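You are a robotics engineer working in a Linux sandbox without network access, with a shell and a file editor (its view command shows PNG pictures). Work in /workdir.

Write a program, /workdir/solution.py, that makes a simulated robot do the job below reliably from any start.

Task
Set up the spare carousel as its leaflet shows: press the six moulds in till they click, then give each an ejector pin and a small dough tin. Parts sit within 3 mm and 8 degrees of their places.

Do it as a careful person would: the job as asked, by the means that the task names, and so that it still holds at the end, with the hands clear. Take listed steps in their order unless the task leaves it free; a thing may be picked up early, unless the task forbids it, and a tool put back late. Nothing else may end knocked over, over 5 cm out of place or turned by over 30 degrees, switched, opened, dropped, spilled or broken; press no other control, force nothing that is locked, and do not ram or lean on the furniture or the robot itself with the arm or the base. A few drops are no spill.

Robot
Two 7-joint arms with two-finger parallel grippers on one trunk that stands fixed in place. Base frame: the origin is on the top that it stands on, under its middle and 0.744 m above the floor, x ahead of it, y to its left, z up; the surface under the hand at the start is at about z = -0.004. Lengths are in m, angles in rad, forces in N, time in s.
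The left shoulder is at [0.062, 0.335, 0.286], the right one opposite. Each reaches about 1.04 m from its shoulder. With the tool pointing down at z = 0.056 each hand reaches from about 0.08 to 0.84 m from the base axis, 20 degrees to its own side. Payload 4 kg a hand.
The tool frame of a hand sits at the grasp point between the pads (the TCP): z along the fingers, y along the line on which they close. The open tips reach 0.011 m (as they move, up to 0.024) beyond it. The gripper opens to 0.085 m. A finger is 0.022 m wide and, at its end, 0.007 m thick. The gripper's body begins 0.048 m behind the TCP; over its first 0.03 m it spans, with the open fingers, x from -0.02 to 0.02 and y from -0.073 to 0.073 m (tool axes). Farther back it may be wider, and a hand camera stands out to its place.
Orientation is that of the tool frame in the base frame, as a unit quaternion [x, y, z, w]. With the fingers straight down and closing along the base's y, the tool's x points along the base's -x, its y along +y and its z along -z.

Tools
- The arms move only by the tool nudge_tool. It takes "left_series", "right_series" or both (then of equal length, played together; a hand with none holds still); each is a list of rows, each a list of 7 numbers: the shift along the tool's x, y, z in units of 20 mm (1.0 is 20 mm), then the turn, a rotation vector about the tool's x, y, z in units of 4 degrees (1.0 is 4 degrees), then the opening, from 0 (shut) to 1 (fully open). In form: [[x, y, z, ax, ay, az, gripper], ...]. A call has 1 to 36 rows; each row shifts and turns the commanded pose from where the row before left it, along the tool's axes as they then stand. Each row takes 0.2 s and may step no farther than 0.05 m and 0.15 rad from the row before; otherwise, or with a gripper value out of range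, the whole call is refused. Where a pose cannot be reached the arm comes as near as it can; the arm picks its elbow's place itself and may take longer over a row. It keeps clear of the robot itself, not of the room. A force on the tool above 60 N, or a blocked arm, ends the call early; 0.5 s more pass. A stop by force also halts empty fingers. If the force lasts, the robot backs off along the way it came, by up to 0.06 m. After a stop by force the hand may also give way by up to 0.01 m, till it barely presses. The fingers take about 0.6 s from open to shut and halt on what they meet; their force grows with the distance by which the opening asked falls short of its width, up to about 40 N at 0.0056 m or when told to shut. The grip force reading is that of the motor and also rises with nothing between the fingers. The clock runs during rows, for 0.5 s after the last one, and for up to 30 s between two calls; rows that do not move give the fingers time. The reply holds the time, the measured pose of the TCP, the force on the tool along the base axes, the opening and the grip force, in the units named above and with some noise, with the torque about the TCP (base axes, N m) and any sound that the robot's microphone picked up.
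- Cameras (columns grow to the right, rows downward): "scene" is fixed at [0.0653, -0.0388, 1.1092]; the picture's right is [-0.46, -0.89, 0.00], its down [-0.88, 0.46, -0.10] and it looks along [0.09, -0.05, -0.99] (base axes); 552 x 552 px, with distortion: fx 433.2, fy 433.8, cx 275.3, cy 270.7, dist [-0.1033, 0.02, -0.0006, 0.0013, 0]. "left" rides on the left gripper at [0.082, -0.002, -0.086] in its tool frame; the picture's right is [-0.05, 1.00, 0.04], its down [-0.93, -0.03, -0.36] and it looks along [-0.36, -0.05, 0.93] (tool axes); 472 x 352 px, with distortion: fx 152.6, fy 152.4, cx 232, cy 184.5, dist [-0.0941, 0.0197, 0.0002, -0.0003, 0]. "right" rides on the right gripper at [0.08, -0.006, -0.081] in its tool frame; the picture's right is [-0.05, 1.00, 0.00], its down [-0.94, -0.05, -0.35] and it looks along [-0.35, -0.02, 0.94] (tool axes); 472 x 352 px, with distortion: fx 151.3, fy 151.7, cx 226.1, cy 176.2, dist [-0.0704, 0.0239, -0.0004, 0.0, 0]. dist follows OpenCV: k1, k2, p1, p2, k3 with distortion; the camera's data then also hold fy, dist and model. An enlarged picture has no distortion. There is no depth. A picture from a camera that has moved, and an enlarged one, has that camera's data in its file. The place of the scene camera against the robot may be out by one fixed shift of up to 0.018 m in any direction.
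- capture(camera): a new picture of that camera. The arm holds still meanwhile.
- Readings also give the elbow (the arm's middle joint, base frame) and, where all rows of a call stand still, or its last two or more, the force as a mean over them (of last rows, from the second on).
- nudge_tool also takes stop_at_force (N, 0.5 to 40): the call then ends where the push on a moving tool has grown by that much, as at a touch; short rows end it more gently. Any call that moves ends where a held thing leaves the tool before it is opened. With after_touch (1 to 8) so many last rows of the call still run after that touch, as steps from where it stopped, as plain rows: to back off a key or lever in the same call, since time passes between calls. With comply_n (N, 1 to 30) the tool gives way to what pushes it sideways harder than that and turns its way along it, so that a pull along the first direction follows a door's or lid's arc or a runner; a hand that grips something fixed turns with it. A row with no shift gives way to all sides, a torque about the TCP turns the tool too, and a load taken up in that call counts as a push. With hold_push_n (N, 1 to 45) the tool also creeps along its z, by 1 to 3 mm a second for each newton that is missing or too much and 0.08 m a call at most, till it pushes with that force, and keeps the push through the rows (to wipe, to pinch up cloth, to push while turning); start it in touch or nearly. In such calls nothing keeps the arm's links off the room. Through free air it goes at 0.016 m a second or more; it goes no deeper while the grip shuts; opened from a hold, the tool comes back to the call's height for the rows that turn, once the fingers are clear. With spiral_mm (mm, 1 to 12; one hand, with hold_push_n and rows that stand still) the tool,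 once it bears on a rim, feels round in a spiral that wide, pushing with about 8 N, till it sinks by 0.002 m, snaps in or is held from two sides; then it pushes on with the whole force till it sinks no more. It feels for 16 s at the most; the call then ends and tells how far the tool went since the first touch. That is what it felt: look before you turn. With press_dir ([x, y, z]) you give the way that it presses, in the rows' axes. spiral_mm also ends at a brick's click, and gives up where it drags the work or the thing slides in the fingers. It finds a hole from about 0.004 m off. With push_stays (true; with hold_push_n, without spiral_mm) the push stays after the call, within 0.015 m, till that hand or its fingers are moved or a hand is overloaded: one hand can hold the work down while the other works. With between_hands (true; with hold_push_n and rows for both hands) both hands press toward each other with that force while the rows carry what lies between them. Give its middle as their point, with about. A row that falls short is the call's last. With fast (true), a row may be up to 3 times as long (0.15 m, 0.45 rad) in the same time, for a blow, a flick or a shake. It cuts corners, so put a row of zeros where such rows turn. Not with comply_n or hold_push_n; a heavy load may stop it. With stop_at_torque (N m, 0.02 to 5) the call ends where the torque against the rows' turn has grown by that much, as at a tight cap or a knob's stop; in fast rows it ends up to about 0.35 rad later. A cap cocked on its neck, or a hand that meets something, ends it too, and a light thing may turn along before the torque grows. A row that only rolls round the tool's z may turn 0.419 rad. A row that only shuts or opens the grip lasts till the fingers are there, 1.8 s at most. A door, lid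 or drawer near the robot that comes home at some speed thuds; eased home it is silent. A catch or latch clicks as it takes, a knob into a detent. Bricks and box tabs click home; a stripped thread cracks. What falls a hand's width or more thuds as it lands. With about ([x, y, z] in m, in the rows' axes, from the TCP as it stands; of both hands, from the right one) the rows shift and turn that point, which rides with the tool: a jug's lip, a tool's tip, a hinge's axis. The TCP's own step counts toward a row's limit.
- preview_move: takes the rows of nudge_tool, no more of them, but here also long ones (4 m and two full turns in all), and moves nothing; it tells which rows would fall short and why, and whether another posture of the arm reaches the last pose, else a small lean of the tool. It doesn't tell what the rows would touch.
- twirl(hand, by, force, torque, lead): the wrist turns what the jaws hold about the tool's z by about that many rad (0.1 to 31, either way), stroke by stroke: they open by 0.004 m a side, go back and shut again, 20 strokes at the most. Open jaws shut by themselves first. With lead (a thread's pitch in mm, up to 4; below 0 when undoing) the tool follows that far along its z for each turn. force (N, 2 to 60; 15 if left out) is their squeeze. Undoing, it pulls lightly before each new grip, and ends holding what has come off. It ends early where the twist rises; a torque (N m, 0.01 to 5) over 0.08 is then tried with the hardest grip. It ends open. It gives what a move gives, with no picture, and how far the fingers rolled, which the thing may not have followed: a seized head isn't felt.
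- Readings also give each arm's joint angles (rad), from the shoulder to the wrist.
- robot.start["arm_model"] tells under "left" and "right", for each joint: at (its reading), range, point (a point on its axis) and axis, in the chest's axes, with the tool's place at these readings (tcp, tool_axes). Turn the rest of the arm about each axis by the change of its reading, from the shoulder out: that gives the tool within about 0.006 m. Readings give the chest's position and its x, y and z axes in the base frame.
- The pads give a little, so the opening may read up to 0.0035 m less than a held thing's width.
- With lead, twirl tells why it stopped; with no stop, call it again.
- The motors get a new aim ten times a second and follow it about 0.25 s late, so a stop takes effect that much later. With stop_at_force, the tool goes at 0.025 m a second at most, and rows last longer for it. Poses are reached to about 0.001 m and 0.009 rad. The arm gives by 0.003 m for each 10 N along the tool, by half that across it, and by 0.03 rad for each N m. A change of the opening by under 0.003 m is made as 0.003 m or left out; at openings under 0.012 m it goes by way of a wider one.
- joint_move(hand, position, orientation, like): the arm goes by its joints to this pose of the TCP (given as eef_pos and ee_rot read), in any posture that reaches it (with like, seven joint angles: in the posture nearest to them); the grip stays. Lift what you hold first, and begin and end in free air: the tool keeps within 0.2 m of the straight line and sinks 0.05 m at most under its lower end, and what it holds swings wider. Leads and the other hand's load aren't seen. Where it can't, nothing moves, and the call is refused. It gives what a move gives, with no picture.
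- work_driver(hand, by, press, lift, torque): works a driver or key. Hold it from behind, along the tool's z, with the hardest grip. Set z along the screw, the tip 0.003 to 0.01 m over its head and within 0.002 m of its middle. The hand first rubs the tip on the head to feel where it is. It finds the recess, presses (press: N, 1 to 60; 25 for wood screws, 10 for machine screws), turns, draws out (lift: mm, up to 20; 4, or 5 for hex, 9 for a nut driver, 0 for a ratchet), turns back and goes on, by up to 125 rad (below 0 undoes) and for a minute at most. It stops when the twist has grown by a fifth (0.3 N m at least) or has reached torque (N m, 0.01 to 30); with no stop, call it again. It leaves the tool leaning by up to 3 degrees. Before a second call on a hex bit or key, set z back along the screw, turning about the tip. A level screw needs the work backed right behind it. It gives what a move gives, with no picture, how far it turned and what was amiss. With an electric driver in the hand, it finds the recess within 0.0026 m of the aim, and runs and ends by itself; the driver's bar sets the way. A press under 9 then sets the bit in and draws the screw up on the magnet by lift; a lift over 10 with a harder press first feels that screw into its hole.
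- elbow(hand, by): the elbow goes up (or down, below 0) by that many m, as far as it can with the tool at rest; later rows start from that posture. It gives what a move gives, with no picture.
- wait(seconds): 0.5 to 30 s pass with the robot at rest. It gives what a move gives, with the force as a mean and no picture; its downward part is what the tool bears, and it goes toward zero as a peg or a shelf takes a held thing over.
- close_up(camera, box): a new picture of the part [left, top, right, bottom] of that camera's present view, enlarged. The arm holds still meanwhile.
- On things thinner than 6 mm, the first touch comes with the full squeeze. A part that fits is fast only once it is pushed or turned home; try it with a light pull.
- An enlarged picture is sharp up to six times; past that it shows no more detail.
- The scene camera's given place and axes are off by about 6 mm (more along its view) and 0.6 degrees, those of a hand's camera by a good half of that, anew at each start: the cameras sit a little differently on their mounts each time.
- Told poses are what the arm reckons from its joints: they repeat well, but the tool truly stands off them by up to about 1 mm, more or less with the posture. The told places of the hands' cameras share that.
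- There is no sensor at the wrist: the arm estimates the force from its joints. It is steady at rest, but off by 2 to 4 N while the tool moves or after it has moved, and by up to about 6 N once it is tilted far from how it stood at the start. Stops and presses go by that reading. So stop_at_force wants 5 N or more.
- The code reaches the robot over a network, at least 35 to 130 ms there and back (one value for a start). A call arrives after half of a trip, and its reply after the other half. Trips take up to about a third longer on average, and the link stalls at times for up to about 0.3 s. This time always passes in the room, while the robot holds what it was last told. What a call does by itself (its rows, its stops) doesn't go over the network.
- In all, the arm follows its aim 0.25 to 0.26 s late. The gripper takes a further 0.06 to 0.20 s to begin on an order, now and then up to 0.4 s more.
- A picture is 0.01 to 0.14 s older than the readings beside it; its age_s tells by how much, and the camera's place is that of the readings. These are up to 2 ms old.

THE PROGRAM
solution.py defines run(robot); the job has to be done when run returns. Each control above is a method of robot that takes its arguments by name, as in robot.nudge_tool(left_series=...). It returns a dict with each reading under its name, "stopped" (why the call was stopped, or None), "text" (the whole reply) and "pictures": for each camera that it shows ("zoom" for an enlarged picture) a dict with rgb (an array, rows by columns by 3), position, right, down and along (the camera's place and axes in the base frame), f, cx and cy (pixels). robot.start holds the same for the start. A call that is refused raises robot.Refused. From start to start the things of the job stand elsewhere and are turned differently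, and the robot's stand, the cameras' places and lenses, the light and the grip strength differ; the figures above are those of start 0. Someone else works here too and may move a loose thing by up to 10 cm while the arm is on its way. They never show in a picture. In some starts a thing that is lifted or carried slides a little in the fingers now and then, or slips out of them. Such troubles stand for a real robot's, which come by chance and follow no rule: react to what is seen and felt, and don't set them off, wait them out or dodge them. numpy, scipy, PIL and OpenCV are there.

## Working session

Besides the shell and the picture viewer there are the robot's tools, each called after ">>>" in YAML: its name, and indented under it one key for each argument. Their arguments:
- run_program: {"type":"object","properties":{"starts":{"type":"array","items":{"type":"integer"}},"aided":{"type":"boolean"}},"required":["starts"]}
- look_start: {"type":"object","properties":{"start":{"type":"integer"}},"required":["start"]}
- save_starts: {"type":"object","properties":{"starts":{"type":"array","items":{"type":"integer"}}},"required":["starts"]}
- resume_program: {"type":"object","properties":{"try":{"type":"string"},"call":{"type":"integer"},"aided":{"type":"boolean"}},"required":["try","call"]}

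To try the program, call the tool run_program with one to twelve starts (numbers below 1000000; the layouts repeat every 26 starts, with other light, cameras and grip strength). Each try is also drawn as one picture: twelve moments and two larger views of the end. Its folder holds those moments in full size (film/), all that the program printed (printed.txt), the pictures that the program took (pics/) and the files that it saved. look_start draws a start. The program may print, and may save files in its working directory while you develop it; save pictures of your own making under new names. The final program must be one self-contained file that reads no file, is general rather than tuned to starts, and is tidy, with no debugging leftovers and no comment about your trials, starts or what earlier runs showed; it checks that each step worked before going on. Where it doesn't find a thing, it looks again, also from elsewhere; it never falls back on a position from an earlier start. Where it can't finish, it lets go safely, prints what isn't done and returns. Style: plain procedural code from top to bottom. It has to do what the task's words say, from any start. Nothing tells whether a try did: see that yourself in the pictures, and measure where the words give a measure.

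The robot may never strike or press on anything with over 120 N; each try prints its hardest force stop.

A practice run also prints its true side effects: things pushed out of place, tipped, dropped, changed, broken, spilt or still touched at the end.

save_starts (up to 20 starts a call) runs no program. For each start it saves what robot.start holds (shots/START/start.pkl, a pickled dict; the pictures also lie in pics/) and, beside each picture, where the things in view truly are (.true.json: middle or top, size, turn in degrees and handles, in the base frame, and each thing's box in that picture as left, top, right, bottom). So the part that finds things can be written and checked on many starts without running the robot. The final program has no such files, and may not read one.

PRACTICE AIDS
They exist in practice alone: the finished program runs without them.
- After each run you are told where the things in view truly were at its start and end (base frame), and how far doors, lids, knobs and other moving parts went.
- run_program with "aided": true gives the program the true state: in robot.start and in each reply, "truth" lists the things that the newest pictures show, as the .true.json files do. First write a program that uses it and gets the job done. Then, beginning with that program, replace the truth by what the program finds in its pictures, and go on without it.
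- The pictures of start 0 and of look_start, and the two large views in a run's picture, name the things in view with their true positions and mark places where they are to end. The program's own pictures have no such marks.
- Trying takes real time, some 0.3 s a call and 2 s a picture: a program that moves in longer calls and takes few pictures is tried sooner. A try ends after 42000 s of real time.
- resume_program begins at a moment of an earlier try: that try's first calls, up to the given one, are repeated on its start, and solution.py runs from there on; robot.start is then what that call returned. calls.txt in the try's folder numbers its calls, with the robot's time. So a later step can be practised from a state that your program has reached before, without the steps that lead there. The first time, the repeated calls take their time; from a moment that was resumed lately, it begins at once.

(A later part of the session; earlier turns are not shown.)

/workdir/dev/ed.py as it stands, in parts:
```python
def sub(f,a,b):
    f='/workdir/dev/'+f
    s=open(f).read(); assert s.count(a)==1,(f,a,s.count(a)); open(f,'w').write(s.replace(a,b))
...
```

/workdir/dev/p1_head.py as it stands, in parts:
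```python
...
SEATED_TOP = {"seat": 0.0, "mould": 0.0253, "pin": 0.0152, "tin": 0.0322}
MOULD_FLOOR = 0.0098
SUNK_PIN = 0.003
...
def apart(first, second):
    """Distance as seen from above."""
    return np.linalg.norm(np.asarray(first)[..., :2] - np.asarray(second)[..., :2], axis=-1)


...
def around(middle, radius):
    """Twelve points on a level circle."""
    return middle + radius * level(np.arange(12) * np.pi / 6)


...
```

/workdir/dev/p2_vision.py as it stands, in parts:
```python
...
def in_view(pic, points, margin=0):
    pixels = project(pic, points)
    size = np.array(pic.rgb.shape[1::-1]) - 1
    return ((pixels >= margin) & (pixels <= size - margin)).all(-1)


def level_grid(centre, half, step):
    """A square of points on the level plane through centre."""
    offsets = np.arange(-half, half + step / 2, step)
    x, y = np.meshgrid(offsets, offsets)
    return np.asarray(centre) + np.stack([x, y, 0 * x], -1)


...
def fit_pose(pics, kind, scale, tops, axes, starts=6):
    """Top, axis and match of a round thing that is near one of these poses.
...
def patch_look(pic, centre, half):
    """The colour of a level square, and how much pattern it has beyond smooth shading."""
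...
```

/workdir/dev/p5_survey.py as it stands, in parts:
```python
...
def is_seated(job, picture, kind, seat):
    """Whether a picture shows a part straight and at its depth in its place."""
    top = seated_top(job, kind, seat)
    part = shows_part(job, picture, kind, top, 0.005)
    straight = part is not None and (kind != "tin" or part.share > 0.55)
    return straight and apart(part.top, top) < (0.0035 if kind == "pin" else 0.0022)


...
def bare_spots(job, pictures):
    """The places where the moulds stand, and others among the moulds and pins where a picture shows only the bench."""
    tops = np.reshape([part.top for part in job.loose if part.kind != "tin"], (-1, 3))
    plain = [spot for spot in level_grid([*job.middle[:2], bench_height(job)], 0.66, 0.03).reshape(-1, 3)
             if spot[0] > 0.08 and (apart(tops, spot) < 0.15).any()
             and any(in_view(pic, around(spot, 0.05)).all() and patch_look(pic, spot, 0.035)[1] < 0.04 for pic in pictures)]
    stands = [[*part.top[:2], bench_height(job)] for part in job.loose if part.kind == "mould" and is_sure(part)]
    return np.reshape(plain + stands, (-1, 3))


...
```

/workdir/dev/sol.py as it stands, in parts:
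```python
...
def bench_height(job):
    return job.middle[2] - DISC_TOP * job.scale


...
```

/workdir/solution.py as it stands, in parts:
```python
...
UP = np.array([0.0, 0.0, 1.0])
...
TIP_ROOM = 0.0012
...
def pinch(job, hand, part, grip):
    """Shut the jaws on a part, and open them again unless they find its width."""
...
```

```bash
cd /workdir && cat dev/p3_arm.py dev/p6_plan.py; sed -n 220,270p dev/p2_vision.py
```

```text
# ---------------------------------------------------------------- a model of the arms

def pointing(heading, lean=0.0):
    """Tool axes for fingers that point down, with the camera toward heading and the tips leant that way."""
    heading, lean = np.broadcast_arrays(heading, lean)
    return Rotation.from_euler("ZY", np.stack([heading + np.pi, lean + np.pi], -1)).as_matrix()


def bearing_of(hand, place):
    offset = place - SHOULDER[hand]
    return np.arctan2(offset[..., 1], offset[..., 0])


def posture(hand, place, axes):
    """Joint angles with the elbow straight up, for a pose of the tool or for rows of poses."""
    wrist = place - WRIST_TO_TOOL * axes[..., 2]
    bearing = bearing_of(hand, wrist)
    out, up = apart(wrist, SHOULDER[hand]), wrist[..., 2] - SHOULDER[hand][2]
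    bend = np.arccos(np.clip((out ** 2 + up ** 2 - UPPER_ARM ** 2 - FOREARM ** 2) / (2 * UPPER_ARM * FOREARM), -1, 1))
    pitch = np.arctan2(out, up) - np.arctan2(FOREARM * np.sin(bend), UPPER_ARM + FOREARM * np.cos(bend))
    forearm = Rotation.from_euler("ZY", np.stack([bearing, pitch + bend], -1))
    local = forearm.inv().as_matrix() @ (axes * [-1, -1, 1])
    roll = np.arctan(local[..., 1, 2] / (local[..., 0, 2] + 1e-9))
    rest = Rotation.from_rotvec(-roll[..., None] * UP).as_matrix() @ local
    flex, spin = np.arctan2(rest[..., 0, 2], rest[..., 2, 2]), np.arctan2(rest[..., 1, 0], rest[..., 1, 1])
    side = SIDE[hand]
    return np.stack([side * bearing, pitch, 0 * pitch, bend, -side * roll, flex, -side * spin], -1)


def within_limits(joints, slack=0.0):
    return ((joints > LOWEST_JOINTS - slack) & (joints < HIGHEST_JOINTS + slack)).all(-1)


def links(hand, joints):
    """Elbow, wrist, tool place and tool axes for rows of joint angles."""
    side = SIDE[hand]
    angles = np.atleast_2d(joints) * [side, 1, -side, 1, -side, 1, -side]
    upper = Rotation.from_euler("ZY", angles[:, :2])
    forearm = upper * Rotation.from_euler("ZY", angles[:, 2:4])
    axes = (forearm * Rotation.from_euler("ZYZ", angles[:, 4:])).as_matrix() * [-1, -1, 1]
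    elbow = SHOULDER[hand] + UPPER_ARM * upper.apply(UP)
    wrist = elbow + FOREARM * forearm.apply(UP)
    return elbow, wrist, wrist + WRIST_TO_TOOL * axes[..., 2], axes


def tip_reach(opening):
    """How far the finger tips reach beyond the tool's point."""
    return np.interp(opening, [0, 0.022, 0.04, 0.0545, 0.07, 0.085], [0.024, 0.0237, 0.0224, 0.0201, 0.0162, 0.0107])


def hand_spheres(opening):
    """The hand as spheres in the tool frame, the fingers first: x, y, z, radius and the room wanted around each."""
    half, tip = opening / 2, tip_reach(opening)
    side = [(x, half + 0.004, tip - 0.004, 0.005, 0.01) for x in (-0.007, 0.007)]
    side += [(0, half + 0.005, tip - 0.019, 0.012, 0.01), (0, half + 0.012, tip - 0.037, 0.015, 0.012),
             (0, half + 0.017, tip - 0.055, 0.018, 0.015), (0, 0.05, -0.07, 0.023, 0.02),
             (0.055, 0.025, -0.152, 0.035, 0.04)]
    body = [(0, 0, -0.095, 0.042, 0.025), (-0.04, 0, -0.09, 0.026, 0.03), (0.087, 0, -0.097, 0.032, 0.04)]
    body += [(0, 0, z, 0.05, 0.04) for z in (-0.15, -0.2, -0.25, -0.31)]
    return np.array([(x, sign * y, *rest) for x, y, *rest in side for sign in (-1, 1)] + body)


def arm_spheres(hand, joints, spheres):
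    """Middles (for each row of joints), radii and wanted room of the hand's spheres and the arm's."""
    elbow, wrist, place, axes = links(hand, joints)
    arm = [elbow + share * (wrist - elbow) for share in (0, 0.25, 0.5, 0.75)]
    arm += [elbow + share * (SHOULDER[hand] - elbow) for share in (0.2, 0.4)]
    middles = np.hstack([place[:, None] + spheres[:, :3] @ axes.transpose(0, 2, 1), np.stack(arm, 1)])
    return middles, np.r_[spheres[:, 3], [0.06] * len(arm)], np.r_[spheres[:, 4], [0.04] * len(arm)]


def crowding(hand, joints, spheres, columns):
    """For each row of joints and each sphere: 0 with all the room it wants, 1 where it meets a column."""
    middles, radii, wanted = arm_spheres(hand, joints, spheres)
    result = np.zeros(middles.shape[:2])
    for index, points in enumerate(middles.transpose(1, 0, 2)):
        margin, centre = radii[index] + wanted[index], points.mean(0)
        near = columns[(columns[:, 3] > points[:, 2].min() - margin)
                       & (apart(columns, centre) - columns[:, 2] < apart(points, centre).max() + margin)]
        beside, above = apart(points[:, None], near) - near[:, 2], points[:, 2:] - near[:, 3]
        gaps = np.hypot(beside.clip(0), above.clip(0)) + np.maximum(beside, above).clip(None, 0)
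        result[:, index] = (margin - gaps.min(1, initial=margin)) / wanted[index]
    return result


def collides(tight):
    """For rows of crowding: whether the hand or the arm meets something, or the fingers do more than graze it."""
    return (tight[:, :FINGER_SPHERES].max(1) > 1.25) | (tight[:, FINGER_SPHERES:].max(1) > 1)


def part_column(job, part):
    slant = slant_of(part.axis)
    radius = (WIDTH[part.kind] + 0.6 * HEIGHT[part.kind] * np.sin(slant)) * job.scale / 2 + 0.002
    return (*middle_of(part)[:2], radius, part.top[2] + rest_height(part.kind, np.pi - slant) * job.scale)


def obstacles(job, hand, other_joints, but=(9, 9)):
    """All that a hand has to keep clear of, as columns, but for the parts at one place."""
    middles, radii, _ = arm_spheres(other_hand(hand), other_joints, hand_spheres(FULL_OPENING))
    columns = TRUNK_COLUMNS + [(x, y, radius, 1.0) for (x, y, _), radius in zip(middles[0], radii)]
    x, y, top = job.middle
    columns += [(x, y, 9.0, bench_height(job)), (x, y, DISC_RADIUS * job.scale, top), (x, y, 0.012, top + 0.012)]
    columns += [(*seat[:2], 0.029 * job.scale, top + SEATED_TOP["tin" if count == 3 else "mould"] * job.scale)
                for seat, count in zip(job.seats, job.filled) if count and apart(seat, but) > 0.012]
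    columns += [part_column(job, part) for part in job.loose if apart(part.top, but) > 0.012]
    return np.vstack([columns, job.clutter])


def other_hand(hand):
    return "left" if hand == "right" else "right"


def bench_height(job):
    return job.middle[2] - DISC_TOP * job.scale


def seated_top(job, kind, seat):
    return job.seats[seat] + SEATED_TOP[kind] * job.scale * UP


def on_mould(job, part):
    return any(count and apart(seat, middle_of(part)) < 0.02 for seat, count in zip(job.seats, job.filled))


def waiting_seats(job, kind):
    return [seat for seat in range(6) if job.filled[seat] == KINDS.index(kind) and job.refusals[seat] < 3]


def parking_pose(job, hand):
    """An arm folded up, and swung outward as far as it takes to leave the work to the other one."""
    for bearing in SIDE[hand] * np.radians(np.arange(45, -86, -10)):
        place = SHOULDER[hand] * [1, 1, 0] + 0.3 * level(bearing) + SURVEY_HEIGHT * UP
        if apart(place, job.middle) > 0.85:
            break
    return place, pointing(bearing)


def detours(hand, joints):
    """A posture, and others with the tool raised above it or drawn toward the middle of its reach."""
    _, _, place, axes = links(hand, joints)
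    inward = (0.38 - apart(place, SHOULDER[hand])) * level(bearing_of(hand, place))
    top = max(SURVEY_HEIGHT - place[0, 2], 0)
    places = np.vstack([place + share * inward + rise * UP for share, rise in
                        ((0, 0.05), (0.2, 0.1), (0.6, 0.03), (1, 0.06), (0, top), (1, top), (1.3, top))])
    others = posture(hand, places, axes)
    flipped = abs(others[:, 4] - joints[4]) > 1.6
    others[flipped, 4:] = (others[flipped, 4:] * [1, -1, 1] + [0, np.pi, 0]) % (2 * np.pi) - np.pi
    return [joints, *others[within_limits(others)]]


def route(hand, start, goal, spheres, columns):
    """The shortest way by the joints that is no tighter than its ends, as postures; None if all collide."""
    allowed = np.maximum(crowding(hand, [start, goal], spheres, columns).max(0), 0.3) + 0.1
    ways = [np.array([start, first, second, goal]) for first in detours(hand, start) for second in detours(hand, goal)]
    best, least = None, 0.6
    for way in sorted(ways, key=lambda way: np.abs(np.diff(way, axis=0)).sum()):
        steps = [np.linspace(a, b, 2 + int(np.abs((b - a) * [4, 4, 4, 3, 2, 2, 1]).max() / 0.2))
                 for a, b in zip(way, way[1:])]
        excess = (crowding(hand, np.vstack(steps), spheres, columns) - allowed).max()
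        if excess < least:
            best, least = way, excess
        if least <= 0:
            break
    return best


# ---------------------------------------------------------------- choosing grips

def grip_on(job, kind, by_foot=False):
    width, depth, bite, squeeze = GRIPS[kind][by_foot]
    return SimpleNamespace(width=width * job.scale, depth=depth, bite=bite, squeeze=squeeze)


def grip_place(job, part, grip, axes):
    """Where the tool stands when it pinches a part; a low part is taken nearer to the fingers' lower corners."""
    pinch = part.top - grip.depth * part.axis
    lowest = part.top[2] - rest_height(part.kind, slant_of(part.axis)) * job.scale
    room = pinch[2] - TIP_ROOM - (seated_top(job, "mould", 0)[2] if on_mould(job, part) else lowest)
    corner = finger_corner(axes, grip.bite)
    back = np.clip(1 + room / np.minimum(corner[..., 2:], -1e-3), 0, 1)
    return pinch - back * corner - (tip_reach(grip.width) - grip.bite) * axes[..., 2]


def finger_corner(axes, reach):
    """The way to the fingers' lower corners from a point on the tool's axis, so far behind their tips."""
    return reach * axes[..., 2] - 0.011 * np.clip(10 * axes[..., 2:, 0], -1, 1) * axes[..., 0]


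def hover_place(place, axes):
    """Where the tool stands to get a good view of a place at which it works."""
    return place - LIFT * axes[..., 2] - 0.012 * axes[..., 0] + 0.04 * axes[..., 2:, 0] ** 4 * UP


def pose_costs(hand, places, axes, opening, columns):
    """How tight and awkward it is to work at each of some poses; infinite where it can't be done."""
    joints, above, hover = (posture(hand, points, axes)
                            for points in (places, places + LIFT * UP, hover_place(places, axes)))
    usable = within_limits(np.array([joints, above, hover])).all(0) & (axes[:, 2, 2] < -0.3)
    usable &= np.ptp([joints[:, 4], above[:, 4], hover[:, 4]], axis=0) < 0.8
    costs = np.full(len(places), np.inf)
    if usable.any():
        joints = joints[usable]
        tight = np.maximum(*(crowding(hand, rows, hand_spheres(opening), columns) for rows in (joints, hover[usable])))
        awkward = 0.02 * joints[:, 6] ** 2 + 0.1 * joints[:, 4] ** 2 + 4 * (joints[:, 3] - 2.42).clip(0)
        risky = (tight ** 2).sum(1) + 30 * (tight[:, FINGER_SPHERES:].max(1) - 0.6).clip(0)
        costs[usable] = np.where(collides(tight), np.inf, risky + awkward + 30 * (tight.max(1) - 1).clip(0))
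    return costs


def failure_costs(job, hand, places, axes):
    """A cost for each of some poses that grows with every time that such a pose has failed."""
    return 2.0 * sum((apart(places, place) < 0.02) & (np.abs(axes - turned).max((1, 2)) < 0.35)
                     for failed_hand, place, turned in job.failed if failed_hand == hand) ** 2


def room_around(points, columns):
    return (apart(points[:, None], columns) - columns[:, 2]).min(1)


def is_fallen(job, part):
    return part.axis[2] < 0.97 or part.top[2] > job.middle[2] and apart(job.seats, part.top).min() > 0.004


def best_heading(job, hand, part, grip, lean):
    """Cost and tool axes of the roomiest way to hold a part where it is, with this lean against its axis."""
    tilt = Rotation.from_euler("ZY", [np.arctan2(part.axis[1], part.axis[0]), slant_of(part.axis)])
    axes = tilt.as_matrix() @ pointing(np.radians(np.arange(0, 360, 3 if is_fallen(job, part) else 10)), lean)
    places = grip_place(job, part, grip, axes)
    columns = obstacles(job, hand, posture(other_hand(hand), *parking_pose(job, other_hand(hand))), part.top)
    costs = pose_costs(hand, places, axes, grip.width + JAW_ROOM, columns) + 3 * abs(axes[:, 2, 1])
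    costs += failure_costs(job, hand, places, axes)
    return costs.min() + 0.2 * (hand in job.parked), axes[costs.argmin()]


def plan_seating(job, kind, parts):
    """The part, seat, hand and tool axes to go on with, so that the other parts find seats too; or None."""
    seats = waiting_seats(job, kind) if parts else []
    seated = [SimpleNamespace(kind=kind, top=seated_top(job, kind, seat), axis=UP) for seat in seats]
    costs, plans = np.full((len(parts), len(seats)), 100.0), {}
    grip = grip_on(job, kind)
    for lean, hand in product(LEANS, job.camera_error):
        takes, puts = ([best_heading(job, hand, part, grip, lean) for part in group] for group in (parts, seated))
        for row, column in np.ndindex(costs.shape):
            cost = takes[row][0] + puts[column][0] + 2 * lean ** 2 + 0.5 * abs(lean)
            if cost < costs[row, column] and parts[row].axis[2] >= -0.3:
                costs[row, column] = cost
                plans[row, column] = SimpleNamespace(hand=hand, part=parts[row], seat=seats[column], risk=takes[row][0],
                                                     grip=grip, take_axes=takes[row][1], put_axes=puts[column][1])
    costs += np.reshape([4 * max(0.55 - part.share, 0) for part in parts], (-1, 1))
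    pairs = [pair for pair in zip(*linear_sum_assignment(costs)) if pair in plans]
    return plans[min(pairs, key=lambda pair: costs[pair])] if pairs else None


def rest_costs(kind, slants):
    """How bad it is to set a part down at these slants: it should stay so, and be as upright as can be."""
    return 20 * (np.abs(slants[:, None] - RESTS[kind]) + 0.4 * RESTS[kind]).min(1)


def plan_turning(job, kind, parts):
    """The part, hand, grip and tool axes with which to lay a part down elsewhere, better turned; or None."""
    least, plan = 100, None
    for part, hand, lean in product(parts, job.camera_error, np.radians(np.arange(-180, 180, 10))):
        upturned = bool(part.axis[2] < -0.3)
        for by_foot in {upturned, upturned or kind == "pin" and bool(part.axis[2] < 0.7)}:
            grip = grip_on(job, kind, by_foot)
            risk, axes = best_heading(job, hand, part, grip, lean)
            cost = risk + rest_costs(kind, np.arccos(np.cos(BENCH_LEANS[1:-1] - lean))).min()
            if cost < least and (not by_foot or np.cos(lean) < 0.2):
                least = cost
                plan = SimpleNamespace(hand=hand, part=part, seat=None, risk=risk, grip=grip, take_axes=axes)
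    return plan


def plan_dragging(job, kind, parts):
    """The part, hand and tool pose with which to draw a part that no grip reaches into the open; or None."""
    headings, leans = np.array(list(product(np.radians(np.arange(0, 360, 10)), (0.3, 0.6, 0.9)))).T
    axes, ways, plans = pointing(headings, leans), -level(headings), []
    for part, hand in product(parts, job.camera_error):
        *middle, radius, top = part_column(job, part)
        columns = obstacles(job, hand, posture(other_hand(hand), *parking_pose(job, other_hand(hand))), part.top)
        places = [*middle, top] + 0.2 * WIDTH[kind] * ways - finger_corner(axes, tip_reach(0))
        costs = 12 + failure_costs(job, hand, places, axes)
        for way in (0, DRAG / 2, DRAG):
            room = room_around([*middle, top] + way * ways, columns[columns[:, 3] > top - HEIGHT[kind] / 2])
            costs += pose_costs(hand, places + way * ways, axes, 0, columns) + 100 * (radius + 0.02 - room).clip(0)
        if part.share > (0.33 if kind == "pin" else 0.42) and (kind == "mould" or part.axis[2] < 0.5) and costs.min() < np.inf:
            plans.append(SimpleNamespace(hand=hand, part=part, seat=None, risk=costs.min(), grip=None,
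                                         place=places[costs.argmin()], take_axes=axes[costs.argmin()]))
    return min(plans, key=lambda plan: plan.risk, default=None)


def choose(job, kind):
    """What to do next with a part of this kind, or None. Fallen parts come first, unless they are hard to get at."""
    fallen = [part for part in job.loose if part.kind == kind and is_fallen(job, part)]
    standing = [part for part in job.loose if part.kind == kind and not is_fallen(job, part)]
    plans = []
    for parts, planner in product((fallen, standing), (plan_seating, plan_turning, plan_dragging)):
        plans += filter(None, [planner(job, kind, parts)])
        if plans and plans[-1].risk < 8:
            break
    plan = min(plans, key=lambda plan: plan.risk, default=None)
    if plan and plan.grip:
        plan.place = grip_place(job, plan.part, plan.grip, plan.take_axes)
    return plan


def resting_pose(job):
    """The tool's pose that lays the held part on a bare spot, with room to topple and to be taken again; or None."""
    held, columns = job.held, obstacles(job, job.held.hand, job.now[other_hand(job.held.hand) + "_joint angles"])
    axes = pointing(*np.array(list(product(np.arange(12) * np.pi / 6, BENCH_LEANS))).T)
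    slanted = axes @ held.axis
    unrest = rest_costs(held.kind, slant_of(slanted))
    tops = slanted * [1, 1, 0] * HEIGHT[held.kind] / 2 + np.outer(rest_height(held.kind, slant_of(slanted)), UP)
    again = pointing(np.arctan2(-slanted[:, 1], -slanted[:, 0]), LEAN_AGAIN[held.kind])
    raised, opening, poses = columns[columns[:, 3] > bench_height(job)], WIDTH[held.kind] * job.scale + JAW_ROOM, []
    for spot in job.bare[room_around(job.bare, raised) > 0.03]:
        places = spot + tops * job.scale - axes @ held.top
        costs = unrest + pose_costs(held.hand, places + 0.004 * UP, axes, opening, columns)
        costs += pose_costs(held.hand, spot + 0.03 * UP + 0 * tops, again, opening, columns).clip(0, 12)
        costs += failure_costs(job, held.hand, places, axes)
        for landing in (spot[None], spot - 0.06 * slanted):
            costs += 100 * (0.06 - room_around(landing, raised)).clip(0)
        poses += [pose for pose in zip(costs, places, axes) if pose[0] < np.inf]
    return min(poses, key=lambda pose: pose[0])[1:] if poses else None
            best, value = climb(lambda rows: score(*poses(rows), blur), np.zeros(5), [step] * 5, 2 if blur else 3)
            top, axis = poses(best)
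        found.append((value, top, axis, joint_match(pics, kind, scale, top, axis)[0]))
    return max(found, key=lambda item: item[0])[1:]


def fit_held(pic, kind, scale, top, axis, tool_axes):
    """Top, axis and match of a part that may have slid between the pads, though hardly straight along the sight."""
    slides = np.array(list(product(range(-9, 10), repeat=3))) * [0.001, 0.05, 0.001]
    found, axis, share = fit_pose([pic], kind, scale, top + slides * [1, 0, 1] @ tool_axes.T,
                                  Rotation.from_rotvec(slides * [0, 1, 0] @ tool_axes.T).apply(axis))
    sight = unit(top - pic.place)
    along, across = (found - top) @ sight, np.linalg.norm(np.cross(found - top, sight))
    return found + (np.clip(along, -1.2 * across, 1.2 * across) - along) * sight, axis, share


def top_view(pic, grid):
    """A picture redrawn on a level grid, as if its camera had looked straight down."""
    step, middle = grid[0, 1, 0] - grid[0, 0, 0], grid.mean((0, 1))
    shrink = step * pic.focal[0] / np.linalg.norm(middle - pic.place)
    rgb = cv2.GaussianBlur(pic.rgb, (0, 0), 0.35 * shrink) if shrink > 1.5 else pic.rgb
    rgb = cv2.remap(rgb, project(pic, grid).astype(np.float32), None, cv2.INTER_CUBIC,
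                    borderMode=cv2.BORDER_REPLICATE)
    return SimpleNamespace(
        rgb=rgb, edges={0: edge_field(rgb, 0.5) * in_view(pic, grid, 1)[..., None]},
        place=pic.place, axes=np.diag([1.0, 1.0, -1.0]), focal=np.full(2, (pic.place[2] - middle[2]) / step),
        middle=(pic.place - grid[0, 0])[:2] / step, dist=np.zeros(5))


def ring_map(pic, grid, radii):
    """For each point of a level grid: how complete the circles of these radii around it are."""
    step = grid[0, 1, 0] - grid[0, 0, 0]
    field = edges_of(top_view(pic, grid), 0)
    size = int(max(radii) / step) + 2
    y, x = np.mgrid[-size:size + 1, -size:size + 1]
    ring = sum(np.maximum(0, 1 - abs(np.hypot(x, y) - radius / step)) for radius in radii)
    kernel = ring / ring.sum() * np.exp(2j * np.arctan2(y, x))
    return cv2.filter2D(field[..., 0], -1, kernel.real) + cv2.filter2D(field[..., 1], -1, kernel.imag)


def colour_cast(pic):
    """The tint of a wide picture, most of which is taken up by the grey bench."""
    lit = pic.rgb[(pic.rgb.min(-1) > 40) & (pic.rgb.max(-1) < 250)]
    return np.median(np.vstack([np.ones(3), lit / lit.mean(-1, keepdims=True)]), 0)


def patch_look(pic, centre, half):
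    """The colour of a level square, and how much pattern it has beyond smooth shading."""
    face = np.float32(sample(pic.rgb, project(pic, level_grid(centre, half, half / 7))))
    shading = np.polynomial.polynomial.polyvander2d(*np.indices(face.shape[:2]).reshape(2, -1), [2, 2])
    grey = face.mean(-1).ravel()
```

```bash
cd /workdir && cat dev/p[0-9]*.py | awk 'length > 120 {print NR": "length": "$0}'; cat dev/ed.py; ls; ls -d */ | head; ls tries 2>/dev/null | tail -15
```

```text
492: 122:     fits = [fit_pose(pics, "pin", scale, top, axis) for _, top, axis in sorted(guesses, key=lambda guess: guess[0])[-10:]]
1142: 124:              and any(in_view(pic, around(spot, 0.05)).all() and patch_look(pic, spot, 0.035)[1] < 0.04 for pic in pictures)]
1281: 127:         if part.share > (0.33 if kind == "pin" else 0.42) and (kind == "mould" or part.axis[2] < 0.5) and costs.min() < np.inf:
def sub(f,a,b):
    f='/workdir/dev/'+f
    s=open(f).read(); assert s.count(a)==1,(f,a,s.count(a)); open(f,'w').write(s.replace(a,b))
def redef(f,name,text):
    """replace a whole top-level function"""
    import re
    f='/workdir/dev/'+f; s=open(f).read()
    m=re.search(r'^def %s\(.*?(?=\n\n\n|\n*\Z)'%name,s,re.S|re.M); assert m,name
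    open(f,'w').write(s[:m.start()]+text.strip('\n')+s[m.end():] if text.strip() else s[:m.start()].rstrip('\n')+s[m.end():])
dev
pics
runs
shots
solution.py
start0
dev/
pics/
runs/
shots/
start0/
```

```bash
cd /workdir/dev && python3 - <<'E'
from ed import *
sub('p5_survey.py','''    return straight and apart(part.top, top) < (0.0035 if kind == "pin" else 0.0022)''','''    return straight and apart(part.top, top) < SEATED_PLAY[kind]''')
sub('p1_head.py','''MOULD_FLOOR = 0.0098''','''SEATED_PLAY = {"mould": 0.0022, "pin": 0.0035, "tin": 0.0028}
MOULD_FLOOR = 0.0098''')
sub('p2_vision.py','''    fits = [fit_pose(pics, "pin", scale, top, axis) for _, top, axis in sorted(guesses, key=lambda guess: guess[0])[-10:]]''','''    guesses.sort(key=lambda guess: guess[0])
    fits = [fit_pose(pics, "pin", scale, top, axis) for _, top, axis in guesses[-10:]]''')
sub('p5_survey.py','''    plain = [spot for spot in level_grid([*job.middle[:2], bench_height(job)], 0.66, 0.03).reshape(-1, 3)
             if spot[0] > 0.08 and (apart(tops, spot) < 0.15).any()
             and any(in_view(pic, around(spot, 0.05)).all() and patch_look(pic, spot, 0.035)[1] < 0.04 for pic in pictures)]''','''    spots = [spot for spot in level_grid([*job.middle[:2], bench_height(job)], 0.66, 0.03).reshape(-1, 3)
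             if spot[0] > 0.08 and (apart(tops, spot) < 0.15).any()]
    plain = [spot for spot in spots if any(
        in_view(pic, around(spot, 0.05)).all() and patch_look(pic, spot, 0.035)[1] < 0.04 for pic in pictures)]''')
sub('p6_plan.py','''        if part.share > (0.33 if kind == "pin" else 0.42) and (kind == "mould" or part.axis[2] < 0.5) and costs.min() < np.inf:''','''        certain = part.share > (0.33 if kind == "pin" else 0.42)
        if certain and (kind == "mould" or part.axis[2] < 0.5) and costs.min() < np.inf:''')
E
cd /workdir && cat dev/p[0-9]*.py > /tmp/clean.py && awk 'length > 120 {print NR": "length}' /tmp/clean.py; python3 - <<'E'
import ast,re
src=open('/tmp/clean.py').read(); t=ast.parse(src)
names=[]
for n in t.body:
    if isinstance(n,ast.FunctionDef): names.append(n.name)
    elif isinstance(n,ast.Assign):
        for x in ast.walk(n.targets[0]):
            if isinstance(x,ast.Name): names.append(x.id)
    elif isinstance(n,(ast.Import,ast.ImportFrom)):
        names+= [a.asname or a.name for a in n.names]
loads={x.id for x in ast.walk(t) if isinstance(x,ast.Name) and isinstance(x.ctx,ast.Load)}
print('unused top', [n for n in names if n not in loads], 'dups', {n for n in names if names.count(n)>1})
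import builtins
for f in t.body:
    if isinstance(f,ast.FunctionDef):
        st={x.id for x in ast.walk(f) if isinstance(x,ast.Name) and isinstance(x.ctx,ast.Store)}|{a.arg for x in ast.walk(f) if isinstance(x,ast.arguments) for a in x.args+([x.kwarg] if x.kwarg else [])}|{x.name for x in ast.walk(f) if isinstance(x,ast.FunctionDef) and x is not f}
        ld={x.id for x in ast.walk(f) if isinstance(x,ast.Name) and isinstance(x.ctx,ast.Load)}
        if st-ld-{'_'}: print(f.name,'unused',st-ld-{'_'})
        un=ld-st-set(names)-set(dir(builtins))
        if un: print(f.name,'undefined',un)
        sh=st&set(names)
        if sh: print(f.name,'shadows',sh)
E
```

```text
unused top ['run'] dups set()
detours shadows {'rise'}
grip_place shadows {'pinch'}
```

```bash
cd /workdir/dev && python3 - <<'E'
from ed import *
sub('p3_arm.py','place + share * inward + rise * UP for share, rise in','place + share * inward + up * UP for share, up in')
sub('p6_plan.py','    pinch = part.top - grip.depth * part.axis','    contact = part.top - grip.depth * part.axis')
sub('p6_plan.py','room = pinch[2] - TIP_ROOM','room = contact[2] - TIP_ROOM')
sub('p6_plan.py','return pinch - back * corner','return contact - back * corner')
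E
cd /workdir && grep -n "SEATED_PLAY" dev/p[0-9]*.py && cat dev/p[0-9]*.py > solution.py && python3 -c "import solution" && wc -l solution.py && awk 'length > 120' solution.py && md5sum solution.py
```

```text
dev/p1_head.py:33:SEATED_PLAY = {"mould": 0.0022, "pin": 0.0035, "tin": 0.0028}
dev/p5_survey.py:147:    return straight and apart(part.top, top) < SEATED_PLAY[kind]
1650 solution.py
9f962f88ba1b653b32b26b064b5818bf  solution.py
```

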